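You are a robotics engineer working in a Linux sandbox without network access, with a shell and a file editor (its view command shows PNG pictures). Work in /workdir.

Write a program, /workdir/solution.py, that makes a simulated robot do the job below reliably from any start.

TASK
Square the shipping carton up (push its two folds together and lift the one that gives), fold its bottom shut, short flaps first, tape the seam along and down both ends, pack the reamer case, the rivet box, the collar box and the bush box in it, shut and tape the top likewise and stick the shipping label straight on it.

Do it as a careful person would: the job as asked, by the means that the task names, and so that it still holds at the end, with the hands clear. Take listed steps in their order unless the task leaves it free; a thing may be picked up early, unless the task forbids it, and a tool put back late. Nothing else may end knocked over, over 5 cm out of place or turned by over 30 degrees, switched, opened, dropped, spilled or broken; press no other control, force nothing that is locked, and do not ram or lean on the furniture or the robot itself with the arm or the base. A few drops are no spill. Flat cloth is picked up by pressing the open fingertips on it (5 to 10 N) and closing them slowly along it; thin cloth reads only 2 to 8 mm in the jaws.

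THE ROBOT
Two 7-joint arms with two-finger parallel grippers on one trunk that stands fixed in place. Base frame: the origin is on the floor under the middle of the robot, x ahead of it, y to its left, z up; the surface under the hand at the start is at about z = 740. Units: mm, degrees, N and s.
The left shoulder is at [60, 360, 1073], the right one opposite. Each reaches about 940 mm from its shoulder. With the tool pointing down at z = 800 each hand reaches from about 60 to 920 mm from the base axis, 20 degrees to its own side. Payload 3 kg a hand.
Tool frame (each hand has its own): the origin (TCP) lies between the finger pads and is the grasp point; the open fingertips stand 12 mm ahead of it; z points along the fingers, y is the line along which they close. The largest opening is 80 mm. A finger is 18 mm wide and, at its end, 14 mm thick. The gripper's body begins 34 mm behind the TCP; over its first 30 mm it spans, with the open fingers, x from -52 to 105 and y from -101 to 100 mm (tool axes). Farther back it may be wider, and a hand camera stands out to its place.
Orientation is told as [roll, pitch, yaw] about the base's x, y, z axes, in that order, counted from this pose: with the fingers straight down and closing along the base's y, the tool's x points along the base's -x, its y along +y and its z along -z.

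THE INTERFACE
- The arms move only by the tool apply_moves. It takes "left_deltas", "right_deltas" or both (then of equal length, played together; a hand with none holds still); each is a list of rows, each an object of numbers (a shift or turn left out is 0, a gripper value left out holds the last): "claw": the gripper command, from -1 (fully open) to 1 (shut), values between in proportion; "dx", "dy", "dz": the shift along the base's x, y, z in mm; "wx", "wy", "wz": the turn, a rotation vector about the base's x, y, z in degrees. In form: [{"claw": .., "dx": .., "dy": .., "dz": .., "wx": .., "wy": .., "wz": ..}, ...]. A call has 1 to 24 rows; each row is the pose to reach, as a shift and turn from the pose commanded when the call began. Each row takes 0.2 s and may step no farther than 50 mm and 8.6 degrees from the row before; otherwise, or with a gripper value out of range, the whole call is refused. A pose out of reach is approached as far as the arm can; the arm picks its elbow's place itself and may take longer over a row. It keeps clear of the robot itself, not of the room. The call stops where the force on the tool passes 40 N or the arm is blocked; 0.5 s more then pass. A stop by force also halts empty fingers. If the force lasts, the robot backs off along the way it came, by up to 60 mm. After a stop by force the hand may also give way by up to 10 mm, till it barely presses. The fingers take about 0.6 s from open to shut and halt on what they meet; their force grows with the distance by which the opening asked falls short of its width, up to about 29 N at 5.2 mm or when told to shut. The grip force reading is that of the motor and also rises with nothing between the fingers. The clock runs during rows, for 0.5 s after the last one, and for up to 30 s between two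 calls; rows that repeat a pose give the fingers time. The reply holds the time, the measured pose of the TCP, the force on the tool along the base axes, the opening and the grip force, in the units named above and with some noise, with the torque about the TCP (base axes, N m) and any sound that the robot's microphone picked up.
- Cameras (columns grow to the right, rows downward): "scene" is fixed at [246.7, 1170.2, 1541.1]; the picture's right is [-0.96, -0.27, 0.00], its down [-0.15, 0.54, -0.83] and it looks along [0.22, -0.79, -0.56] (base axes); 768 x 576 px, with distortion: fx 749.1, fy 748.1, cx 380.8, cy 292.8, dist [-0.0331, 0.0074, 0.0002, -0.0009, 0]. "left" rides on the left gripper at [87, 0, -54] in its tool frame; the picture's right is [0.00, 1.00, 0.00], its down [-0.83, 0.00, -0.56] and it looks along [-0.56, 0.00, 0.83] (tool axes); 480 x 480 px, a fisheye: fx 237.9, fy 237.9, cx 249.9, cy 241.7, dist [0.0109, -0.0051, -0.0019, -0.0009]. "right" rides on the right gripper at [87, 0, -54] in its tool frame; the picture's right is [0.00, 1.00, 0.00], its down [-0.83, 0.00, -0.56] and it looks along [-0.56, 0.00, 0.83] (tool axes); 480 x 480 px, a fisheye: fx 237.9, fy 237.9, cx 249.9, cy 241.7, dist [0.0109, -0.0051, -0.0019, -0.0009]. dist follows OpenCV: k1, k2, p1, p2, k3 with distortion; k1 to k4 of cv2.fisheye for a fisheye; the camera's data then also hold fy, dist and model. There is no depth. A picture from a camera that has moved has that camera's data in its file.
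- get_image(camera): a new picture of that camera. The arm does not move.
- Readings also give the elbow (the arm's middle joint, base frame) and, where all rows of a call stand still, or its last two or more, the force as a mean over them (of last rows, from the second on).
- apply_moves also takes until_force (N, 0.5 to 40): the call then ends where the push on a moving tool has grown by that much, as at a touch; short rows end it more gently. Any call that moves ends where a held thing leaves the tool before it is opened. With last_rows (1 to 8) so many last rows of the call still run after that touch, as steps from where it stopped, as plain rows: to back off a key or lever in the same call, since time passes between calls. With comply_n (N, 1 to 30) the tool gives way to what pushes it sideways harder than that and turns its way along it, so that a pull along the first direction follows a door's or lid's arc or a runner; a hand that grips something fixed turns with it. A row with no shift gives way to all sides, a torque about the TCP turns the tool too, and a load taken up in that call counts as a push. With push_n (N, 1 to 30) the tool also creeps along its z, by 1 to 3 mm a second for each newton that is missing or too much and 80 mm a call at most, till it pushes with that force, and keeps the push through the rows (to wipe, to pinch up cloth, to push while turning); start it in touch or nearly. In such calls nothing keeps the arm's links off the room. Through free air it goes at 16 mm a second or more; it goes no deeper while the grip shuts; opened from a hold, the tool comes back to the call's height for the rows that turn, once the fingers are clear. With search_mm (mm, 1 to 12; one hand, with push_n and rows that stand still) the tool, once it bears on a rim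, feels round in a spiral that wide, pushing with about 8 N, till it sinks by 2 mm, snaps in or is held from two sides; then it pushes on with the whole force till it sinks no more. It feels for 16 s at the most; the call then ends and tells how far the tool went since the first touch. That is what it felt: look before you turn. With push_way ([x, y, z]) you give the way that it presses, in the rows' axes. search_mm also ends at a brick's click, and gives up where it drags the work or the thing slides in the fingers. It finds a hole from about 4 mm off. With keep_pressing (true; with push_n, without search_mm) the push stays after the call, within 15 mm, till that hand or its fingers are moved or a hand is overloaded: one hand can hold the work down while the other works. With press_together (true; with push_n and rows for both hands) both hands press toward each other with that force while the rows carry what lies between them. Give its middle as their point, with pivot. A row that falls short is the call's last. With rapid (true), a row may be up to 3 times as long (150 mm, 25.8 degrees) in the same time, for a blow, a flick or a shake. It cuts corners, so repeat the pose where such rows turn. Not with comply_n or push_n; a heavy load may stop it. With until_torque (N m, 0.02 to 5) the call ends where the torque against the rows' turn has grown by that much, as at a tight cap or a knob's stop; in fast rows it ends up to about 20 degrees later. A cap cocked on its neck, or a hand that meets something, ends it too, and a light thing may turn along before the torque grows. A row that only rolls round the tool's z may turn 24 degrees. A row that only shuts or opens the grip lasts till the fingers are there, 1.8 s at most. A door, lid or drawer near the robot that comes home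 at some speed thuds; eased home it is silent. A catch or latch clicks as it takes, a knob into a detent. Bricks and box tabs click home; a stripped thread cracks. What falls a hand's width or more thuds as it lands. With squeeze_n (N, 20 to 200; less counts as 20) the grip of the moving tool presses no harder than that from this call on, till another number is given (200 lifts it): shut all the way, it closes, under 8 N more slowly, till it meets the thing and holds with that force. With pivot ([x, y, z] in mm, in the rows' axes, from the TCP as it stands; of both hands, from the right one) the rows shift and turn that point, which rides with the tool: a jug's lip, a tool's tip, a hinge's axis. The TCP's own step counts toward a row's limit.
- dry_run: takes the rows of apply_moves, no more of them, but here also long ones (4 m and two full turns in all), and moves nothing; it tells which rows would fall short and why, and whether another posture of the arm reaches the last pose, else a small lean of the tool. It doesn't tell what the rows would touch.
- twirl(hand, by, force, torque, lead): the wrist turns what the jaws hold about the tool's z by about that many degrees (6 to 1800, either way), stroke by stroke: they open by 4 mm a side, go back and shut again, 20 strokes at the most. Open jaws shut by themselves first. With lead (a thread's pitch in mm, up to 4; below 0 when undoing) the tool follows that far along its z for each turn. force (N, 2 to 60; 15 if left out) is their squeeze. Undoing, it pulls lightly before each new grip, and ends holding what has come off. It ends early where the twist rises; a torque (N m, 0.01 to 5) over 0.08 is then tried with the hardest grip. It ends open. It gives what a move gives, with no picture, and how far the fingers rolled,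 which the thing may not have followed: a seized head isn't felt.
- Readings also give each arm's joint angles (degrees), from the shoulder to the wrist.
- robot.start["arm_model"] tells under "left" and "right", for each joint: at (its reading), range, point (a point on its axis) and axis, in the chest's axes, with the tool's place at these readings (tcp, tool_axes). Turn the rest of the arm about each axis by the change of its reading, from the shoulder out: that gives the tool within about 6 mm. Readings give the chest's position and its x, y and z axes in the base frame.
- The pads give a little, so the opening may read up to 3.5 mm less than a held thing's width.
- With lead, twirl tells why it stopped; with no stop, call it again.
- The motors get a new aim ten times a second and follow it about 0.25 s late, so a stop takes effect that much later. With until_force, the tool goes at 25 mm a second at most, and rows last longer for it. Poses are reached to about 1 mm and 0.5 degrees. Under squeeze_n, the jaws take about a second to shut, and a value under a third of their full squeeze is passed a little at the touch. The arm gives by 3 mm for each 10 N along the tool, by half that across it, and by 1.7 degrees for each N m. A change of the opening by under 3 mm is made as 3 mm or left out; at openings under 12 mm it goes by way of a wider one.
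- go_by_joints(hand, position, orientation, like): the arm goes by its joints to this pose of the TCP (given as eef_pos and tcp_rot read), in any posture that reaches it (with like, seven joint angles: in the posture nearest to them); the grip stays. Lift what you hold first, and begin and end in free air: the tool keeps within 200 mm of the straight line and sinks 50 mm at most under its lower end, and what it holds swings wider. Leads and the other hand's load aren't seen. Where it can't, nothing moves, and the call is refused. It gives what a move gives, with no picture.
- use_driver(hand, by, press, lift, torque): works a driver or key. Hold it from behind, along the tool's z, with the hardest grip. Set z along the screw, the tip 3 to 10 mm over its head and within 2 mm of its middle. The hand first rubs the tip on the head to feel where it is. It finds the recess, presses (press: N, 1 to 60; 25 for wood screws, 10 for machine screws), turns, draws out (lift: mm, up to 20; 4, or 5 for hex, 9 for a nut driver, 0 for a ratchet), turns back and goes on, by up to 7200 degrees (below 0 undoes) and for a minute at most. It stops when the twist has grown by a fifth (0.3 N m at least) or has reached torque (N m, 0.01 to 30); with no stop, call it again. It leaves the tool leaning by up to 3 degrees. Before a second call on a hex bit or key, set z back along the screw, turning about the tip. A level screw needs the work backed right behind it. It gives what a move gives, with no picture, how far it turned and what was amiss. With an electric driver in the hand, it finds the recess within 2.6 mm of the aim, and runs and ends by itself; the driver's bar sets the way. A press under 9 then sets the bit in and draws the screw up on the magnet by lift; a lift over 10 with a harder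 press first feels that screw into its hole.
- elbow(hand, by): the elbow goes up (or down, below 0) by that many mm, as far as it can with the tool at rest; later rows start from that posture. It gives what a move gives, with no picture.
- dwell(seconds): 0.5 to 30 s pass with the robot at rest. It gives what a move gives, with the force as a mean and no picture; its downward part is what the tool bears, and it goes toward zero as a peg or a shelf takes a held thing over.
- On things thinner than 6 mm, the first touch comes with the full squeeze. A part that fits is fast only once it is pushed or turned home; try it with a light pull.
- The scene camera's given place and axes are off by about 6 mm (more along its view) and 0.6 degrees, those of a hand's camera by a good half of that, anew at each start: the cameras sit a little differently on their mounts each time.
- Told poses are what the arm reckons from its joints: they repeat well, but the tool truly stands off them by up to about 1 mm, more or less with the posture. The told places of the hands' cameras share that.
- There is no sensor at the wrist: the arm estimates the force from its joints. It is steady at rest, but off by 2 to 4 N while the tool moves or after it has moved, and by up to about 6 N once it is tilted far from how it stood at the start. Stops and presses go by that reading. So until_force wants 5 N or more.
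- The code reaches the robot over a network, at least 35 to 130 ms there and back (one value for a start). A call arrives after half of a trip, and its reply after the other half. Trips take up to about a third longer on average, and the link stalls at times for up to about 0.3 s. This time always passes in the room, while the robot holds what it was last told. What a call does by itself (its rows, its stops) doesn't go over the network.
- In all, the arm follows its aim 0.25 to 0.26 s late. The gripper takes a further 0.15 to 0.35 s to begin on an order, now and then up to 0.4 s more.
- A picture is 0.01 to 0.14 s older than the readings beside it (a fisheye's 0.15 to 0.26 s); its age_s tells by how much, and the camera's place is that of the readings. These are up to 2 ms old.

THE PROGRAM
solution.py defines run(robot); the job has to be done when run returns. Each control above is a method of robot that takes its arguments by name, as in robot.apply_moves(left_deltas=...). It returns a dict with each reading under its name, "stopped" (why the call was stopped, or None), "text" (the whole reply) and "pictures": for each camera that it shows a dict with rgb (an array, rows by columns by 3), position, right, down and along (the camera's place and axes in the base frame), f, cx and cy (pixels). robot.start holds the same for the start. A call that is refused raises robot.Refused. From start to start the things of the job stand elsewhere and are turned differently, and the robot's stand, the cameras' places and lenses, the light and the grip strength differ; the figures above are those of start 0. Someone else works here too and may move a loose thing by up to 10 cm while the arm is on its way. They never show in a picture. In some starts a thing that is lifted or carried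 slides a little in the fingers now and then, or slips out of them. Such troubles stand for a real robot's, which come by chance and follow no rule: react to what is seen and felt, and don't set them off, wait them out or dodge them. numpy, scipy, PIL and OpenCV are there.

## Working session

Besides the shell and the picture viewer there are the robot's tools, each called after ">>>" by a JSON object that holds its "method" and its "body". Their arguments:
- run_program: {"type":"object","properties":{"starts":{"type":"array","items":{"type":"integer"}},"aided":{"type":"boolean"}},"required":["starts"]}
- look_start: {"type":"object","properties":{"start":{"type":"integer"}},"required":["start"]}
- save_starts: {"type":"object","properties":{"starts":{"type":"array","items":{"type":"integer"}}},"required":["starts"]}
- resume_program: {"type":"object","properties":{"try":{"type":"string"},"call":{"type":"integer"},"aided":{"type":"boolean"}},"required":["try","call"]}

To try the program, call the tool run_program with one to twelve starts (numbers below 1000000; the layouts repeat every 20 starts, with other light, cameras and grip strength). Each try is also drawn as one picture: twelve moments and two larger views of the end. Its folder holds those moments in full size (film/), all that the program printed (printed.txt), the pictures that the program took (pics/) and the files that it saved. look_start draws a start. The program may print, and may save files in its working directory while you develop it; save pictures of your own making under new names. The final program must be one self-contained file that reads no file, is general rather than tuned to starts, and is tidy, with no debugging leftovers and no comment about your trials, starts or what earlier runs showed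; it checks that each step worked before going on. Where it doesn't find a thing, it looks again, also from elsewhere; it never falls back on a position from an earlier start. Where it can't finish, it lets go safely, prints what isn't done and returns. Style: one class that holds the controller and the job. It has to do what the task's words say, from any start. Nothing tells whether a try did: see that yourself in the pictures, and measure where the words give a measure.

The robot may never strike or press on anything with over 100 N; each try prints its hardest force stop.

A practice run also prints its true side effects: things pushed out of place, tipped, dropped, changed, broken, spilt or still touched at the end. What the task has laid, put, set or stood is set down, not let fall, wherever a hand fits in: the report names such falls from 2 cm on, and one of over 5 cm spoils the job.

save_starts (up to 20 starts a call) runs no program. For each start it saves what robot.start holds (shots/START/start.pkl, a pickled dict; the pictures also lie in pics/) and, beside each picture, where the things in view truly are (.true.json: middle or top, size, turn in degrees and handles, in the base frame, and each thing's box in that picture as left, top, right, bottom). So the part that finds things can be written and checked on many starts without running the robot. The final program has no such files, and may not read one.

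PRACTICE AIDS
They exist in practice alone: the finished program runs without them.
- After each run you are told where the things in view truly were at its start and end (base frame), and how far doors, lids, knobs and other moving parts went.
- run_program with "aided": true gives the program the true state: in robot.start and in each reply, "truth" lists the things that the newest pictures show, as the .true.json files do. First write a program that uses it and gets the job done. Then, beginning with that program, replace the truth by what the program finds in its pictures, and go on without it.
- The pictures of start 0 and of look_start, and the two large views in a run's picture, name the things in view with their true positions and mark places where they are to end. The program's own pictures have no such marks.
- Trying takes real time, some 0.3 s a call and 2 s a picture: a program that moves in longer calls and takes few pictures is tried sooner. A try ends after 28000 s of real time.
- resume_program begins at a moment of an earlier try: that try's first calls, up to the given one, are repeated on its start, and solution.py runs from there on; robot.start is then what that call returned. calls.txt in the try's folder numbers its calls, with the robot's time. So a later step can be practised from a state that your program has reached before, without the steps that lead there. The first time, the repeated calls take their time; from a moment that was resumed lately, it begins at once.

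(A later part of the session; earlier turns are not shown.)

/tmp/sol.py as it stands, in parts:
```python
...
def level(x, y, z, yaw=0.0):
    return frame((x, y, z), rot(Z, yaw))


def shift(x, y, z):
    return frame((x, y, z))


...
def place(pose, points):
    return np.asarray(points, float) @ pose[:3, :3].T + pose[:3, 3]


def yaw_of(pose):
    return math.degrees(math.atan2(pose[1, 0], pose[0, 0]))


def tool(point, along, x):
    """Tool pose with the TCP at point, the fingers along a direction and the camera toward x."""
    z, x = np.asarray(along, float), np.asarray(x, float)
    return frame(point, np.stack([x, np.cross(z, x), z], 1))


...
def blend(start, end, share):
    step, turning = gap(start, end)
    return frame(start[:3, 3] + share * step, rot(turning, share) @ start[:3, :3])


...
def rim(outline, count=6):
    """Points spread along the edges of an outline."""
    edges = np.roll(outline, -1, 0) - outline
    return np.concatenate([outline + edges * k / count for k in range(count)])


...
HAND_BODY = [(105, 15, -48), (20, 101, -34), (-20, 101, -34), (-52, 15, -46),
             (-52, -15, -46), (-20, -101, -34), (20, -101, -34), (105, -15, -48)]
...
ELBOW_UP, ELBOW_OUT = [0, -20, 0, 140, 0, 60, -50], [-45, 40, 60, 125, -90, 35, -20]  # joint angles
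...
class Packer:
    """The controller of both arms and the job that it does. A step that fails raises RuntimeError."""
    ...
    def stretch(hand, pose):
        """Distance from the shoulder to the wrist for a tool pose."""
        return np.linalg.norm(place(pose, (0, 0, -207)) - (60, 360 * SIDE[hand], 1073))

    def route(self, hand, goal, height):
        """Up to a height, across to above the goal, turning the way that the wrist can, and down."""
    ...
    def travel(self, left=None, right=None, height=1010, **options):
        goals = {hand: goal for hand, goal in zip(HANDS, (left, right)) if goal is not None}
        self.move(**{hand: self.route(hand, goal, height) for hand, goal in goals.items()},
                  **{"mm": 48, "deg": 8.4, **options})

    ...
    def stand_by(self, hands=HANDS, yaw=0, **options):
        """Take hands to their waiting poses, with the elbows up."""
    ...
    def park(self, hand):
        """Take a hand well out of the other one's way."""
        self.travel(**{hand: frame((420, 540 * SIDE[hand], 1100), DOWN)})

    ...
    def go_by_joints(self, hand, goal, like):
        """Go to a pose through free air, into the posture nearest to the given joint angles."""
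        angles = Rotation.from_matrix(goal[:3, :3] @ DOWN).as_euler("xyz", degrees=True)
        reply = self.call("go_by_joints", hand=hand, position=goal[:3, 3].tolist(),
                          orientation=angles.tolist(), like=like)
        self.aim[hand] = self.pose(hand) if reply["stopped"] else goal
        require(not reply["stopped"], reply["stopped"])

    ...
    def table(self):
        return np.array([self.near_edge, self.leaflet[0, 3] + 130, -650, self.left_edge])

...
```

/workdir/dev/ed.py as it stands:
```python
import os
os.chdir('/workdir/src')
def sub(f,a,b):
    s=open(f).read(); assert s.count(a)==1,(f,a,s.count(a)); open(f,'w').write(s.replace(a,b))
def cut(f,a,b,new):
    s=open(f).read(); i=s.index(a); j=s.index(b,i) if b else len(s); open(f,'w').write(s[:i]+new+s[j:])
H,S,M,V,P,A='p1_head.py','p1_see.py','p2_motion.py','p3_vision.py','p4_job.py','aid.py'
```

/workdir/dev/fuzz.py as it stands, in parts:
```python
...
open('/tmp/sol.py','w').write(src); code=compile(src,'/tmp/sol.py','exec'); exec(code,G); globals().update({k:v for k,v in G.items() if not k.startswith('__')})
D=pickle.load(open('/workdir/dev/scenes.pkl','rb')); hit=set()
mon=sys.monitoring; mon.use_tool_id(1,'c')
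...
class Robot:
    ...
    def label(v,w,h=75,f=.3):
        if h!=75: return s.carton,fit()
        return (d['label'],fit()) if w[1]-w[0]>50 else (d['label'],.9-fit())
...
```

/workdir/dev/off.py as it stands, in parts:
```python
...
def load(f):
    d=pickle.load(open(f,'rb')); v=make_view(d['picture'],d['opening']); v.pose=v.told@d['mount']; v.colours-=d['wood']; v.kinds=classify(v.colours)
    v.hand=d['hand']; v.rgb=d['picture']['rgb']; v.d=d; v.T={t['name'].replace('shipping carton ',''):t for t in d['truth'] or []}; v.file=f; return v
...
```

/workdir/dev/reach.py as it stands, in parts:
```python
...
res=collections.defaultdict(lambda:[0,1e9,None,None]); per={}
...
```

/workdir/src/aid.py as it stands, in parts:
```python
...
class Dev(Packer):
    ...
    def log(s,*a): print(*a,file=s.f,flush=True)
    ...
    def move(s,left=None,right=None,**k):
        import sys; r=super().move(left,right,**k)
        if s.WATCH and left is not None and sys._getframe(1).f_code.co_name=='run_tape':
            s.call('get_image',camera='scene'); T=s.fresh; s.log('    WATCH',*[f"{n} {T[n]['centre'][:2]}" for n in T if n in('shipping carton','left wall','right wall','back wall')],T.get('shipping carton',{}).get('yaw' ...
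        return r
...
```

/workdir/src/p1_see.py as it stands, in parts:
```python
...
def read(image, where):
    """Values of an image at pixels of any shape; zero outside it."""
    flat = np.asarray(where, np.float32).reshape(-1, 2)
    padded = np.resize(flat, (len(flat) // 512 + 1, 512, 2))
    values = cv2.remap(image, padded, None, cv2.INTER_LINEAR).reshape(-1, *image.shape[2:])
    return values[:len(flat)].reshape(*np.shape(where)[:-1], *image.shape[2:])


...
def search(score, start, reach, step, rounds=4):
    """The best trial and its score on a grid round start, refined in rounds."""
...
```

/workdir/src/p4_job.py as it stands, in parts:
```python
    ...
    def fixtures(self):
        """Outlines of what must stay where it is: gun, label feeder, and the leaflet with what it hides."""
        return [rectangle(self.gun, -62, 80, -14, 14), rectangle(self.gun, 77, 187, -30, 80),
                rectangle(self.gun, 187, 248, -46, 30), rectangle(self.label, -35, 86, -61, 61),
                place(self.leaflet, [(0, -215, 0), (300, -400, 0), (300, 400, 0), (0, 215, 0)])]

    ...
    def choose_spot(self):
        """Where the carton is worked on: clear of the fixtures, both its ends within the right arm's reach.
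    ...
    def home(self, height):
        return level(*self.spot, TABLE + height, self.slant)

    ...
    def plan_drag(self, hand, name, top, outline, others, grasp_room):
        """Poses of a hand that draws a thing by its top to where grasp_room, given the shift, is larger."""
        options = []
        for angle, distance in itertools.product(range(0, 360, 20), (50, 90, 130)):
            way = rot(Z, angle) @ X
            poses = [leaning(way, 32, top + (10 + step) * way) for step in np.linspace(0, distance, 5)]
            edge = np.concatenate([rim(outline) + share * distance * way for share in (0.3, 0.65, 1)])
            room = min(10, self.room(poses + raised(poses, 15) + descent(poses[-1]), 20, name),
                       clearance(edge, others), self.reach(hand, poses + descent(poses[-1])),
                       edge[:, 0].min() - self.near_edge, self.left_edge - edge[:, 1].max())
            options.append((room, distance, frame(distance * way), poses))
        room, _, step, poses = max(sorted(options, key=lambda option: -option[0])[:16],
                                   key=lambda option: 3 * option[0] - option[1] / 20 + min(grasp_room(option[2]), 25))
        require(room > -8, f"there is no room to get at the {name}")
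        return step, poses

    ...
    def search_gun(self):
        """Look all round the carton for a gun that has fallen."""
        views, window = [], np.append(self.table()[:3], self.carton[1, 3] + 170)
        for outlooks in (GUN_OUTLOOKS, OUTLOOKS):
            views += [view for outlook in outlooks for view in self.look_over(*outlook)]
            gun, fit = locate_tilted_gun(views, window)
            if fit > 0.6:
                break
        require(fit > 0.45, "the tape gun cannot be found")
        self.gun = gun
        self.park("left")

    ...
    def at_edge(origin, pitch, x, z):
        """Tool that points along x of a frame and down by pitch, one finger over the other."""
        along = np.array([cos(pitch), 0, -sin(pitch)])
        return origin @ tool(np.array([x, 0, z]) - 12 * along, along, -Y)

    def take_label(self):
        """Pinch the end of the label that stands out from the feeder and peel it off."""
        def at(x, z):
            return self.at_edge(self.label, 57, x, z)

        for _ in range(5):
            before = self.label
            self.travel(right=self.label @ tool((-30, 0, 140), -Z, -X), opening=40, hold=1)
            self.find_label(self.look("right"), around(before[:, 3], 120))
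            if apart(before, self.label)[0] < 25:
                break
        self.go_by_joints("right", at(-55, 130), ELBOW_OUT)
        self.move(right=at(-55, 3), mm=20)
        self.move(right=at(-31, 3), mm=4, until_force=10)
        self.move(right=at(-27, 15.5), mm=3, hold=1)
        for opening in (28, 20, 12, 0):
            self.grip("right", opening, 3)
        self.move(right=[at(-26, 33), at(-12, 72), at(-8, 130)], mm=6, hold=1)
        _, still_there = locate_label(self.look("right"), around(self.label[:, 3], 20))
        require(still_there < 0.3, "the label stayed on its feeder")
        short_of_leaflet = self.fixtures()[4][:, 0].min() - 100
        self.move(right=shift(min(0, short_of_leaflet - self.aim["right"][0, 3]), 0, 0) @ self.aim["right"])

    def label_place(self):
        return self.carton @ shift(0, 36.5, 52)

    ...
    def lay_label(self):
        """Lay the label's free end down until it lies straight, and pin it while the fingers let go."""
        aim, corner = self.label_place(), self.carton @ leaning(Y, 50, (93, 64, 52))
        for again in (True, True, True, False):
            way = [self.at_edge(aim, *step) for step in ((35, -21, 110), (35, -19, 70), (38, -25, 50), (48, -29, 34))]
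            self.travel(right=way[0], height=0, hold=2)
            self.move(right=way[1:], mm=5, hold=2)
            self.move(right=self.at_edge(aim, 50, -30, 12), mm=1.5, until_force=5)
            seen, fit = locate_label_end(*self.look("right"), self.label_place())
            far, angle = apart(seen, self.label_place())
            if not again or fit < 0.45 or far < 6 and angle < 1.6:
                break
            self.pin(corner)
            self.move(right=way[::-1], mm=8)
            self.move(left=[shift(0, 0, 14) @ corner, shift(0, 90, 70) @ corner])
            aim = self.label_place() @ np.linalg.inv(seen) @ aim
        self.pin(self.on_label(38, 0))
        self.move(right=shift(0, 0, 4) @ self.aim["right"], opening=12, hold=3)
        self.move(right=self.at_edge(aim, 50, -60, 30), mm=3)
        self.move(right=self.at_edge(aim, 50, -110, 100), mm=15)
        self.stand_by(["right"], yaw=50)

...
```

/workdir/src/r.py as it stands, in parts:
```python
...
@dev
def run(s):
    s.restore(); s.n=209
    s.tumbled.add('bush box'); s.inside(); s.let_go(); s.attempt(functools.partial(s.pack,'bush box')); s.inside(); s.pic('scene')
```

```bash
cd /workdir; f(){ sed 's/M\[[^]]*\]//g' | cut -c1-${1:-190}; }; grep -n "take_label\|lay_label\|go_by_joints R" runs/096_start237/log.txt | tail -22 | head -16 | f 130; for k in 221 222 226; do echo $k; grep -B6 "MISHAP the fingers did not close on the bush" runs/096_start$k/log.txt | f 130; done; for k in 220 221 223 224 225 226 230 238; do grep -A1 "take_label" runs/096_start$k/log.txt | tail -3 | f 130; done
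```

```text
470:#465 t=976.7 take_label R [ 658 -456  955] [-33   0 100] F[1 0 0]  o0g41 Q[-81  35  66 129 -63  13 -69] 
471:#467 t=978.3 take_label R [ 536 -456  955] [-33   0 100] F[ 1 -1  0]  o0g41 Q[-113   26   87  151  -66    4  -69] 
472:#468 t=983.5 lay_label R [445 106 962] [-55   0  90] F[2 1 2]  o0g41 Q[ -73  -48  132   98  143  -33 -165] 
473:#469 t=988.0 lay_label R [439 106 887] [-42   0  91] F[0 0 0]  o0g42 Q[ -89  -46  149   94  147  -33 -172] 
474:#470 t=991.6 lay_label R [438 106 866] [-40   0  91] F[2 0 1]  o0g41 Q[ -91  -48  151   94  148  -32 -173] 
480:#476 t=1002.9 lay_label R [438 106 870] [-40   0  91] F[1 0 1]  o12 Q[ -91  -47  152   93  147  -33 -173] 
481:#477 t=1005.7 lay_label R [408 105 884] [-40   0  91] F[1 0 1]  o12 Q[ -84  -46  146   97  153  -33 -175] 
482:#478 t=1006.9 lay_label R [387 103 913] [-40   0  91] F[1 0 0]  o12 Q[ -76  -44  136   99  164  -33 -185]  right hand out of r
483:#479 t=1007.8 lay_label R [381 102 920] [-40  -1  91] F[1 0 1]  o12 Q[ -74  -43  135  101  163  -33 -183]  right hand out of r
484:#480 t=1008.6 lay_label R [377 101 926] [-40  -1  92] F[ 1 -1  1]  o12 Q[ -72  -42  135  102  162  -33 -183]  right hand out o
485:#481 t=1009.4 lay_label R [374 101 930] [-40  -1  92] F[1 0 1]  o12 Q[ -72  -41  134  102  162  -33 -183]  right hand out of r
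498:#495 t=1029.6 go_by_joints R [ 480 -271 1060] [ 0  0 50] F[ 0 -1  0]  o32 Q[  5 -20   7 141   3  58 -40] 
504:#503 t=1045.6 take_label R [ 643 -458  955] [ 0  0 10] F[0 0 0]  o40 Q[ -3  15  -7 117   2  48 -22] 
520:#528 t=1080.7 go_by_joints R [ 480 -270 1060] [ 0  0 50] F[0 0 0]  o80 Q[  7 -20   5 141   2  58 -40] 
525:#533 t=1093.0 take_label R [ 643 -458  955] [ 0  0 10] F[ 2 -1  1]  o40 Q[ -6  15  -4 117   1  48 -21] 
541:#558 t=1127.7 go_by_joints R [ 480 -271 1059] [ 0  0 50] F[ 1 -1  0]  o80 Q[  4 -20   7 141   3  58 -40] 
221
    SEEN bush box [445.5 414.2 774. ] -17.0 fit [0.75] err [-1.5 -1.8] 0.0 tilt 0
    SEEN collar box [393.3 555.7 776. ] 0.0 fit nb moved 1 err [-1.7 -1.3] 0.0 tilt 0
    SEEN reamer case [541.9 554.2 764. ] 0.0 fit nb moved 0 err [-2.1 -1.8] 0.0 tilt 0
#275 t=570.3 pick L [450 430 796] [   0    0 -107] F[1 1 1]  o76 Q[  10   14  -16  155   17   12 -130] 
#276 t=571.8 pick L [450 430 777] [   0    0 -107] F[1 0 2]  o76 Q[   6   18  -12  154   20    9 -132] 
#277 t=574.0 pick L [450 430 777] [   0    0 -107] F[1 0 2]  o0g25 Q[   6   17  -12  154   20    9 -132] 
MISHAP the fingers did not close on the bush box 
222
    SEEN bush box [454.5 359.8 774. ] -80.0 fit [0.74] err [-1.5 -0.2] 0.0 tilt 0
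    SEEN rivet box [629.1 321.  776. ] -0.6 fit nb moved 2 err [-2.9  1. ] -0.6 tilt 0
    SEEN reamer case [613.8 408.5 764. ] -0.6 fit nb moved 2 err [-2.2 -1.5] -0.6 tilt 0
#216 t=468.9 pick L [438 357 796] [ 0  0 10] F[ 1 -1  2]  o76 Q[ 16  12 -12 158  14  10   0] 
#217 t=470.5 pick L [438 357 777] [ 0  0 10] F[ 2 -1  3]  o76 Q[ 12  16  -8 157  18   7  -3] 
#218 t=472.9 pick L [438 357 777] [ 0  0 10] F[ 2 -1  3]  o0g16 Q[ 12  16  -8 157  18   7  -3] 
MISHAP the fingers did not close on the bush box 
226
#39 t=73.4 hover L [506 169 858] [  0   0 -18] F[ 0  1 -1]  o61 Q[ 11  12  12 140  -5  28   9] 
    SEEN bush box [506.4 169.3 774. ] -17.0 fit [0.84] err [-0.6  1.3] 0.0 tilt 0
    SEEN reamer case [654.3  74.2 764. ] -42.0 fit nb moved 2 err [-2.7  0.2] -1.0 tilt 0
#41 t=76.1 pick L [506 169 796] [  0   0 -17] F[-1  1  1]  o61 Q[ 13  22   9 139  -9  20  13] 
#42 t=78.1 pick L [506 169 768] [  0   0 -17] F[ 1 -1  0]  o61 Q[ 14  26   7 138 -11  16  14] 
#43 t=80.2 pick L [506 169 768] [  0   0 -17] F[ 1 -1  0]  o0g27 Q[ 14  26   7 138 -11  16  14] 
MISHAP the fingers did not close on the bush box 
#354 t=755.0 take_label R [ 772 -212  955] [-33   0 105] F[0 0 2]  o0g21 Q[-46  58  69 102 -85  38 -46] 
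#356 t=756.0 take_label R [ 753 -213  955] [-33   0 105] F[0 2 3]  o0g21 Q[-49  56  69 107 -86  37 -44] 
#357 t=759.3 lay_label R [488 182 962] [-55   0  96] F[1 2 4]  o0g21 Q[   2   48   68  112 -113   72   25] 
#461 t=963.2 take_label R [ 741 -209  954] [-33   0  97] F[ 1  2 -2]  o0g45 Q[-42  44  60 109 -80  31 -32] 
#463 t=965.1 take_label R [ 551 -209  955] [-33   0  97] F[ 1  0 -2]  o0g45 Q[-74  11  83 144 -83  10 -12] 
#464 t=968.4 lay_label R [453 187 962] [-55   0  98] F[ 1  2 -2]  o0g45 Q[   7   40   62  114 -107   66   28] 
#406 t=857.9 take_label R [ 615 -334  955] [-33   0  90] F[ 0  0 -1]  o0g40 Q[-42   9  36 140 -60   1 -38] 
#408 t=858.8 take_label R [ 590 -335  955] [-33   0  90] F[ 1  0 -1]  o0g40 Q[-42   4  36 145 -60  -2 -38] 
#409 t=862.2 lay_label R [496  89 962] [-55   0  89] F[-1 -1 -1]  o0g40 Q[  7  23  50 123 -98  54  35] 
#401 t=838.2 take_label R [ 682 -332  954] [-33   0  85] F[1 2 0]  o0g43 Q[-55  26  54 125 -77  19 -24] 
#403 t=839.3 take_label R [ 603 -332  955] [-33   0  85] F[2 1 1]  o0g43 Q[-65  11  60 139 -77   8 -18] 
#404 t=842.7 lay_label R [511  85 962] [-55   0  89] F[1 0 2]  o0g43 Q[  -6   32   63  122 -105   62   32] 
#361 t=782.0 take_label R [ 806 -416  956] [-33   0  91] F[-2  0  0]  o0g43 Q[-56  53  60  98 -74  33 -53] 
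#363 t=783.2 take_label R [ 727 -416  954] [-33   0  90] F[-1 -2  1]  o0g43 Q[-67  44  64 115 -78  26 -44] 
#364 t=787.0 lay_label R [536  40 962] [-55   0  88] F[-2  1  2]  o0g43 Q[ -18   34   70  126 -109   63   31] 
#391 t=817.9 take_label R [ 660 -385  955] [-33   0  90] F[ 0  1 -1]  o0g35 Q[-71  30  64 129 -78  16 -35] 
#393 t=818.8 take_label R [ 636 -386  955] [-33   0  90] F[ 2  1 -1]  o0g35 Q[-75  25  65 133 -79  13 -33] 
#394 t=822.1 lay_label R [529  42 962] [-55   0  89] F[2 0 2]  o0g34 Q[ -16   31   68  127 -108   60   32] 
#349 t=754.1 take_label R [ 717 -300  955] [-33   0  75] F[ 0  2 -3]  o0g24 Q[-50  35  59 116 -81  34 -13] 
#351 t=755.5 take_label R [ 612 -300  955] [-33   0  75] F[ 1  3 -3]  o0g24 Q[-66  16  69 136 -81  22  -4] 
#352 t=758.9 lay_label R [532  98 962] [-55   0  89] F[-3  3 -4]  o0g24 Q[  -4   36   63  118 -106   64   30] 
#357 t=773.2 take_label R [ 634 -408  956] [-33   0 121] F[4 0 0]  o0g34 Q[-93  74  86 130 -84  44 -82] 
#359 t=774.3 take_label R [ 594 -407  955] [-33   0 121] F[3 2 0]  o0g34 Q[-100   74   88  138  -86   44  -81] 
#360 t=778.0 lay_label R [502  71 962] [-55   0  89] F[ 2  2 -1]  o0g34 Q[ -21   64   86  128 -123   90   23] 
```

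```bash
cd /workdir; f(){ sed 's/M\[[^]]*\]//g' | cut -c1-${1:-190}; }; awk '/STEP tape #322/,0' runs/096_start222/log.txt | grep -v "find_carton\|look_over\|CARTON\|PIC\|let_go\|park\|stand_by" | sed -n 26,80p | f 170; grep SURVEY runs/096_start222/log.txt
```

```text
    FEEL 0.6
#348 t=737.4 run_tape L [497  11 858] [  0 -10   0] F[-2  0 11]  o60 Q[ 16  21  21 129 -32  26  64] 
#349 t=739.1 run_tape R [ 626   12 1050] [88 80 -2] F[1 0 6]  o22g21 Q[  3  25  17 111  98  72  33]  heard: rip
#350 t=743.1 run_tape L [562  70 876] [  0 -50 -90] F[ 1 -1  2]  o60 Q[-54  72  69 129 -45  20 -54] 
#351 t=744.9 run_tape L [563  70 859] [  0 -51 -90] F[-2 -2 20]  o80 Q[-53  74  67 128 -45  18 -55] 
#352 t=750.2 run_tape R [ 402   10 1021] [90 51  0] F[0 0 4]  o23g21 Q[  6  -1  23 150 115  76 -12]  heard: rip, rip, rip, rip
#353 t=751.8 run_tape R [ 356   10 1014] [90 47  0] F[-1  1  4]  o23g21 Q[  8  -6  24 158 120  78 -18]  heard: rip
#354 t=757.2 run_tape R [271   9 943] [90 20  0] F[-1  0 -3]  o22g21 Q[ 11   2  28 166 129  82 -61] 
#355 t=759.9 run_tape R [258   9 903] [90 10  0] F[ 0  1 -4]  o22g21 Q[ 11  13  27 164 127  83 -80] 
#356 t=761.9 run_tape R [264  10 903] [90 11  0] F[-6  1 -2]  o22g21 Q[ 11  13  26 163 126  82 -78]  heard: rip
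#357 t=764.8 run_tape R [265   9 860] [90 11  0] F[-6  0 -3]  o23g21 Q[ 11  25  23 159 123  83 -86]  heard: rip, snap, rip
#358 t=766.4 run_tape R [307  10 930] [90 35  0] F[-1  0 -4]  o23g21 Q[  8   9  27 160 123  80 -48] 
#359 t=767.8 run_tape R [331  10 950] [90 44  0] F[-1  0 -3]  o23g21 Q[  6   6  26 158 121  79 -33] 
#360 t=768.9 run_tape R [352  10 963] [90 51  0] F[-1  0 -4]  o23g21 Q[  6   5  26 156 119  78 -23] 
#361 t=770.1 run_tape R [372  10 973] [90 59  0] F[-3  2 -3]  o23g21 Q[  5   5  25 153 117  78 -13]  heard: snap
#362 t=772.4 run_tape R [ 363   10 1091] [90 65  0] F[-1  1 -4]  o22g21 Q[  8 -19  24 157 118  76  14] 
#363 t=774.4 run_tape L [562 176 977] [  0 -50 -90] F[ 0 -4  2]  o80 Q[-76  73  86 135 -38  38 -58] R [ 545 -149 1092] [89 80 -1] F[-2  1  1]  o26 Q[ -8   4   8 133  90  
#365 t=774.9 return_gun R [ 544 -149 1092] [90 80  0] F[-1  0  0]  o0g17 Q[ -8   4   8 134  90  89  33] stopped in row 1 (right hand): the held thing left the tool; the c
MISHAP stopped in row 1 (right hand): the held thing left the tool 
#375 t=787.8 go_by_joints L [ 480  350 1060] [  0   0 -50] F[1 0 2]  o80 Q[  1 -21   0 143   0  58 -49] 
#377 t=793.3 go_by_joints R [ 480 -330 1061] [ 0  0 50] F[1 1 0]  o20 Q[  2 -21   2 143   1  58 -47] 
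    TAPE 1.0
STEP stow_gun #383
#384 t=805.2 hover_gun R [ 501 -467  959] [ 0  0 15] F[2 1 0]  o56 Q[-10  -6  -4 144  -1  42 -28] 
    SEEN red tape gun [ 738.2 -232.5  768.2] -131.7 fit ('SEARCH', [0.19, 1.26], [-0.01, -0.01, -1.0]) err [-8.8  1.5] 1.3 tilt 176
#397 t=826.4 hover_gun R [ 711 -262  958] [ 0  0 48] F[-1  1 -1]  o56 Q[ -2  26  12 100  -6  54 -36] 
    SEEN red tape gun [ 743.3 -238.2  761. ] -133.1 fit ([0.69], True) err [-3.7 -4.2] -0.1 tilt 176
#399 t=829.5 grasp_gun R [ 772 -207  822] [ 8  0 47] F[ 1  0 -1]  o50 Q[  2  53  12  74  -4  58 -35] 
#400 t=832.7 grasp_gun R [ 772 -208  763] [ 8  0 47] F[0 0 0]  o50 Q[  3  60  12  72  -4  54 -35] 
#401 t=834.6 grasp_gun R [ 772 -208  764] [ 8  0 47] F[0 0 1]  o23g21 Q[  3  60  11  72  -5  54 -35] 
#402 t=840.0 shift_gun R [ 581 -411 1121] [ 0 30 47] F[ 1  2 -5]  o22g21 Q[  2   7   0 102 -20  93 -42] 
#403 t=841.8 put_down R [ 450 -214 1128] [ 0 30 47] F[ 1  0 -5]  o22g21 Q[ 13  -7  12 116  -9  99 -21] 
#404 t=845.0 put_down R [ 450 -214 1129] [  0 -30  90] F[ 0  0 -4]  o22g21 Q[ 23 -29 -12 143  27  62 -90] 
#405 t=846.4 put_down R [ 450 -222 1030] [  0 -30  90] F[0 0 1]  o0g16 Q[  25  -23  -14  151   32   49 -100] stopped in row 5 (right hand): the held thing left the tool; 
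MISHAP stopped in row 5 (right hand): the held thing left the tool 
#415 t=855.5 go_by_joints L [ 480  350 1060] [  0   0 -50] F[ 2 -2  3]  o80 Q[  1 -22   0 143   0  58 -49] 
#417 t=858.5 go_by_joints R [ 480 -330 1060] [ 0  0 50] F[ 1  0 -1]  o20 Q[  2 -21   2 143   1  58 -46] 
    TAPE 1.0
#422 t=871.4 hover_gun R [ 716 -268  950] [ 0  0 47] F[1 1 0]  o56 Q[  4  27   4 100  -2  54 -38] 
    SEEN red tape gun [ 347.  -366.4  779.8] 83.8 fit ('SEARCH', [0.31, 0.97], [0.47, 0.56, -0.68]) err [112.  -11.4] 96.8 tilt 0
    SEEN red tape gun [ 347.  -366.4  779.8] 83.8 fit ([], False) err [112.  -11.4] 96.8 tilt 0
#434 t=893.7 drag_gun R [ 390 -336 1040] [  0 -32 100] F[0 2 1]  o20 Q[  16  -34  -26  156   18   66 -114] 
#435 t=895.2 drag R [ 381 -287  979] [  0 -32 100] F[1 1 0]  o20 Q[  22  -30  -24  163   25   53 -115] 
#436 t=898.4 drag R [ 380 -287  927] [  0 -32 100] F[0 1 1]  o20 Q[  26  -21  -28  164   32   45 -124] 
MISHAP the fingers missed the tape gun 
#446 t=908.4 go_by_joints L [ 480  351 1060] [  0   0 -50] F[ 1 -2  1]  o80 Q[  1 -22   0 143   0  58 -49] 
#448 t=911.9 go_by_joints R [ 480 -329 1060] [ 0  0 50] F[1 0 0]  o40 Q[  2 -21   2 143   1  58 -47] 
    TAPE 1.0
#452 t=919.9 hover_gun R [ 357 -279  970] [ 0  0 84] F[1 1 0]  o56 Q[ 15 -36   0 169   0  47 -69] 
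#454 t=924.3 hover_gun R [ 320 -375 1039] [  0   0 -12] F[1 0 0]  o56 Q[-15 -56  12 168  11  68   0] 
    SEEN red tape gun [ 232.7 -355.9  769. ] -12.5 fit ([0.7, 0.73], True) err [-2.3 -0.9] 0.5 tilt 0
MISHAP there is no room to get at the tape gun 
#465 t=935.7 go_by_joints L [ 480  350 1060] [  0   0 -50] F[ 2 -1  2]  o80 Q[  1 -22   0 143   0  58 -49] 
#467 t=939.1 go_by_joints R [ 480 -330 1060] [ 0  0 50] F[1 0 0]  o76 Q[  2 -21   2 143   1  58 -47] 
    TAPE 1.0
    SURVEY spot [560.   10.2] slant 0 edges 312.0 464.0 leaflet [739.4  57.2]
```

```bash
cd /workdir; python3 - <<'E'
import glob,re
n=0
for d in sorted(glob.glob('runs/07[2-9]_*')+glob.glob('runs/08[5-9]_*')+glob.glob('runs/096_*')):
    try: L=open(d+'/log.txt').read().splitlines()
    except: continue
    if not any('STEP survey' in l for l in L): continue
    n+=1; g=None; out=[]
    for i,l in enumerate(L):
        m=re.search(r'grasp_gun R.*o2\dg(\d+)',l)
        if m: g=m[1]
        if l.startswith('MISHAP') and ('right hand): the held' in l or 'gun' in l):
            p=L[i-1]; m=re.search(r'(\w+) (?:L .*)?R (\[[^]]*\]) (\[[^]]*\])',p); out.append(f"{m[1]}{m[2]}{m[3]} {l[7:40] if 'held' not in l else ''}" if m else l[7:40])
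    if out: print(d[5:],'g',g,'DONE' if 'packed' in open(d+'/printed.txt').read() else 'FAIL',*out[:4],sep=' | ')
print(n)
E
```

```text
072_start50 | g | 37 | DONE | tape[ 466 -391  838][13 13 -9] 
072_start68 | g | 38 | DONE | tape[535 -47 955][91 80  8] 
085_start107 | g | 32 | DONE | tape[ 474 -537  838][ 6  5 -4] 
085_start111 | g | 23 | DONE | tape[ 555 -280  950][ 49  66 -28] 
089_start211 | g | 40 | DONE | tape[ 537 -325  944][ 42  58 -32]  | run_tape[703   0 985][86 84 -6] the tape gun has slid in the fing
096_start222 | g | 21 | FAIL | return_gun[ 544 -149 1092][90 80  0]  | put_down[ 450 -222 1030][  0 -30  90]  | drag[ 380 -287  927][  0 -32 100] the fingers missed the tape gun  | there is no room to get at the ta
096_start223 | g | 40 | DONE | tape[ 374 -439  827][ 4  4 -3] 
096_start237 | g | 41 | FAIL | shift_gun[ 430 -512  868][0 0 8] 
63
```

```bash
cd /workdir/dev; python3 - <<'E'
from ed import *
sub(P,'''        short_of_leaflet = self.fixtures()[4][:, 0].min() - 100
        self.move(right=shift(min(0, short_of_leaflet - self.aim["right"][0, 3]), 0, 0) @ self.aim["right"])
''','')
sub(P,'''            self.travel(right=way[0], height=0, hold=2)
''','''            self.travel(right=way[0], height=height, hold=2)
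''')
sub(P,'''        for again in (True, True, True, False):
''','''        for height, again in ((1060, True), (0, True), (0, True), (0, False)):
''')
sub(P,'''                       edge[:, 0].min() - self.near_edge, self.left_edge - edge[:, 1].max())
            options.append((room, distance''','''                       edge[:, 0].min() - min(self.near_edge, outline[:, 0].min()), self.left_edge - edge[:, 1].max())
            options.append((room, distance''')
sub(P,'''np.append(self.table()[:3], self.carton[1, 3] + 170)''','''np.append(self.table()[:3] - (100, 0, 0), self.carton[1, 3] + 170)''')
E
cat > lab.py <<'E'
from off import *
D=pickle.load(open('/workdir/dev/scenes.pkl','rb')); out=[]
for k in range(20):
    d=D[k]; s=Packer.__new__(Packer); s.__dict__.update(d); s.choose_spot(); s.carton=s.home(53)
    out.append((k,[round(float(v)) for v in (*s.label[:2,3],yaw_of(s.label),*s.spot,s.slant)]))
    s.aim={'right':s.at_edge(s.label,57,-8,130)}; res=[]
    for H in (0,1030,1060):
        way=s.route('right',s.at_edge(s.label_place(),35,-21,110),H); way=[s.aim['right']]+way
        P_=[blend(a,b,t) for a,b in zip(way,way[1:]) for t in np.linspace(0,1,15)]
        lab=np.array([(x,0,z) for x in (-40,0,40) for z in (30,60,100)]); body=rim(np.array(HAND_BODY,float),3)
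        r=[]
        for pts in (lab,body):
            x,y,z=place(np.linalg.inv(s.leaflet),np.concatenate([place(p,pts) for p in P_])).T
            r.append(round(np.max([np.abs(y)-217,0.59*z-0.81*x-4,z-268],0).min()))
        res.append((r,[round(f(s.stretch('right',p) for p in P_)) for f in (min,max)]))
    print(out[-1],res)
open('/workdir/src/lab_t.py','w').write('CASES='+repr(out)+'''
@dev
def run(s):
    for k,(x,y,yaw,sx,sy,sl) in CASES:
        s.label=level(x,y,835,yaw); s.carton=level(sx,sy,793,sl); s.spot=np.array([sx,sy]); s.log('CASE',k)
        try:
            at=lambda x,z:s.at_edge(s.label,57,x,z)
            s.stand_by(['right'],yaw=50) ; s.park('left')
            s.travel(right=s.label@tool((-30,0,120),-Z,-X),opening=0)
            s.go_by_joints('right',at(-55,110),ELBOW_OUT)
            s.move(right=[at(-55,23),at(-27,25),at(-8,110)],mm=20)
            aim=s.label_place(); way=[s.at_edge(aim,*q) for q in((35,-21,110),(48,-29,34),(50,-30,12),(50,-60,30),(50,-110,100))]
            s.travel(right=way[0],height=1060); s.move(right=way[1:3],mm=15); s.move(right=way[3:],mm=15)
        except (RuntimeError,s.robot.Refused) as e: s.log('FAILED',e)
''')
E
python3 lab.py
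```

```text
(0, [788, -208, 15, 525, 146, 8]) [([104, 182], [533, 620]), ([105, 182], [542, 631]), ([105, 182], [548, 638])]
(1, [756, -204, 7, 490, 161, 9]) [([-7, 52], [518, 589]), ([18, 57], [527, 601]), ([29, 57], [534, 608])]
(2, [726, -369, -7, 560, 10, 0]) [([93, 171], [466, 543]), ([128, 183], [475, 556]), ([141, 183], [483, 564])]
(3, [626, -333, 0, 525, 46, 0]) [([93, 179], [415, 516]), ([93, 179], [429, 522]), ([93, 179], [438, 527])]
(4, [697, -332, -5, 540, 48, 0]) [([51, 132], [462, 525]), ([69, 132], [473, 530]), ([69, 132], [481, 537])]
(5, [819, -413, 1, 560, 0, 0]) [([83, 151], [475, 636]), ([115, 163], [483, 647]), ([128, 163], [490, 654])]
(6, [676, -385, 0, 560, 0, 0]) [([92, 181], [435, 497]), ([92, 181], [446, 506]), ([92, 181], [454, 515])]
(7, [727, -436, 0, 560, 0, 0]) [([92, 180], [445, 548]), ([92, 180], [455, 560]), ([92, 180], [463, 568])]
(8, [678, -276, -11, 515, 109, 5]) [([62, 146], [474, 549]), ([78, 146], [485, 554]), ([78, 146], [493, 559])]
(9, [799, -361, 21, 560, 0, 0]) [([73, 136], [471, 624]), ([101, 142], [480, 635]), ([115, 142], [486, 642])]
(10, [730, -305, -15, 555, 41, 0]) [([101, 199], [495, 557]), ([101, 199], [504, 569]), ([101, 199], [511, 577])]
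(11, [804, -380, 10, 560, 0, 0]) [([97, 165], [473, 622]), ([112, 165], [482, 634]), ([112, 165], [488, 640])]
(12, [740, -415, 22, 560, 0, 0]) [([95, 174], [445, 574]), ([102, 174], [455, 586]), ([102, 174], [462, 593])]
(13, [686, -337, -25, 505, 52, 0]) [([42, 113], [460, 520]), ([73, 114], [470, 533]), ([84, 114], [478, 541])]
(14, [650, -353, -31, 475, 69, 0]) [([61, 137], [438, 513]), ([92, 137], [450, 518]), ([105, 137], [458, 524])]
(15, [629, -336, 0, 525, 41, 0]) [([93, 179], [415, 512]), ([95, 179], [429, 517]), ([95, 179], [438, 523])]
(16, [728, -385, 0, 560, 0, 0]) [([92, 181], [456, 544]), ([92, 181], [466, 557]), ([92, 181], [473, 565])]
(17, [674, -453, 10, 475, 69, 0]) [([49, 121], [391, 513]), ([81, 150], [403, 519]), ([93, 150], [412, 528])]
(18, [648, -398, 31, 530, 32, 0]) [([87, 174], [401, 506]), ([92, 174], [414, 512]), ([92, 174], [422, 517])]
(19, [699, -369, -8, 520, 41, 0]) [([56, 124], [446, 516]), ([84, 136], [456, 530]), ([95, 136], [464, 538])]
```

```bash
cd /workdir; ls; ls src dev; wc -l src/p*.py; ls runs | tail -5
```

```text
__pycache__
ctx
dev
final_087.py
lg
pics
runs
shots
sm
solution.py
src
src_047
src_051
src_053
src_058
src_085
src_087
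src_089
start0
tp
dev:
_e.py
base.py
c1.py
c2.py
c3.py
c4.py
c5.py
c6.py
c7.py
c8.py
c9.py
cam.py
chk1.py
chk2.py
chk3.py
d1.py
d2.py
d3.py
d4.py
d4b.py
d5.py
d6.py
d7.py
e1.py
e1.txt
e2.py
e3.py
e4.py
e5.py
e52.py
e53.py
e54.py
e55.py
e60.py
e61.py
e62.py
e63.py
e64.py
e65.py
e66.py
e67.py
e68.py
e69.py
e70.py
ed.py
ends.py
f1.py
f2.py
f3.py
fuzz.py
g1.py
g2.py
g3.py
g4.py
g6.py
g7.py
g8.py
h1.py
h10.py
h11.py
h2.py
h3.py
h4.py
h5.py
h6.py
h7.py
h8.py
h9.py
j.py
j2.py
k.py
k3.py
kin.py
kin2.py
l1.py
l9.py
lab.py
lay.py
lf.py
m1.py
mk.sh
mont.py
mounts.pkl
off.py
p4_with_take_out.txt
q1.py
q2.py
q3.py
reach.py
s1.py
s2.py
s3.py
s4.py
scenes.pkl
st.py
t.py
v.py
w1.py

src:
aid.py
final.py
lab_t.py
lay.py
mk
p1_head.py
p1_see.py
p2_motion.py
p3_vision.py
p4_job.py
r.py
t.py
  161 src/p1_head.py
  460 src/p1_see.py
  158 src/p2_motion.py
  101 src/p3_vision.py
  959 src/p4_job.py
 1839 total
096_start225
096_start226
096_start230
096_start237
096_start238
```

```bash
cd /workdir/src; grep -n "def " p4_job.py | head -120
```

```text
3:    def footprint(self, name, pose=None):
8:    def fixtures(self):
14:    def footprints(self, but):
17:    def choose_spot(self):
32:    def home(self, height):
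35:    def slide_path(self, flat):
39:        def path(bulge):
43:        def merit(bulge):
49:    def swept(self):
57:    def reach(self, hand, poses):
62:    def room(self, poses, opening, target, carton=None, overhang=10):
79:    def in_the_way(self, name):
82:    def make_room(self):
96:    def free_place(self, name):
115:    def best_grasp(self, name, packing, box=None):
137:    def carry(self, goal, **options):
149:    def hover(self, name, packing):
165:    def pick(self, name, grasp):
177:    def release(self, hand, extra):
181:    def set_down(self, name, held, box):
192:    def plan_drag(self, hand, name, top, outline, others, grasp_room):
208:    def drag(self, hand, name, poses, push):
216:    def set_aside(self, name):
235:    def slide_flat(self):
237:        def hands(pose, height):
262:    def on_folds(flat, angle, lift, pinch, lean_left=0.0, lean_right=0.0):
276:    def square(self, overbend=134):
284:        def beside(off, height):
287:        def opened(angle, lift=None):
308:    def is_square(self):
317:    def tip_over(self, start, half_width, across, grasp, goal, turning=90):
325:        def hands(pose, off):
355:    def put_right(self):
364:    def stand_up(self):
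370:    def swing_round(self):
383:    def lay_down(self):
390:    def set_upright(self):
398:    def on_long_flap(self, outward, angle, reach, lean, off=0.0, inside=False):
413:    def spread(self):
415:        def hands(angle, off=0.0):
426:    def fold_short_flaps(self):
428:        def hands(angle, off=0.0, height=0.0):
441:    def fold_long_flaps(self):
443:        def holder(height, y=-40):
446:        def on(outward, angle, off=0.0):
449:        def approach(outward):
462:    def fold(self):
471:    def gun_pose(self, hold, x, y, z, lean):
477:    def gun_grasp(gun, x, way, height=0.0, lean=0.0):
480:    def gun_room(self, poses):
483:    def search_gun(self):
495:    def hover_gun(self):
524:    def gun_swing(gun, x, way, top):
531:    def open_place(self, holds):
536:        def merit(gun):
544:    def grasp_gun(self, pose, put_down, width=22):
552:    def gun_lift(self):
556:    def release_gun(self, pose, gun):
562:    def shift_gun(self, x, way, top, lean):
573:        def put_down():
585:    def tip_gun(self, pose, way):
591:        def put_down():
603:    def best_gun_grip(self, gun):
621:    def drag_gun(self):
631:    def stow_gun(self):
646:    def beside_carton(self, hold=GUN_HOLD):
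650:    def gun_way(self, gun, x):
664:    def gun_grip(self):
667:    def return_gun(self, x=GUN_GRIP):
677:    def gun_droop(self, lying):
683:    def feel_roller(self, touching):
691:    def run_tape(self, lying):
700:        def gun(x, z, lean, y=0.0):
703:        def on_far_wall(z, angle):
707:        def on_both_flaps(height):
710:        def on_left_flap(height, y=55):
749:    def is_taped(self):
753:    def tape(self):
774:    def bring_over(self, over):
780:    def pack(self, name):
815:    def at_edge(origin, pitch, x, z):
820:    def take_label(self):
822:        def at(x, z):
841:    def label_place(self):
844:    def on_label(self, x, height):
847:    def pin(self, touching):
855:    def lay_label(self):
877:    def press_label(self):
888:    def stick_label(self):
895:    def lower(self, hand):
899:    def let_go(self):
922:    def attempt(self, step, tries=6):
938:    def plan(self):
950:    def work(self):
```

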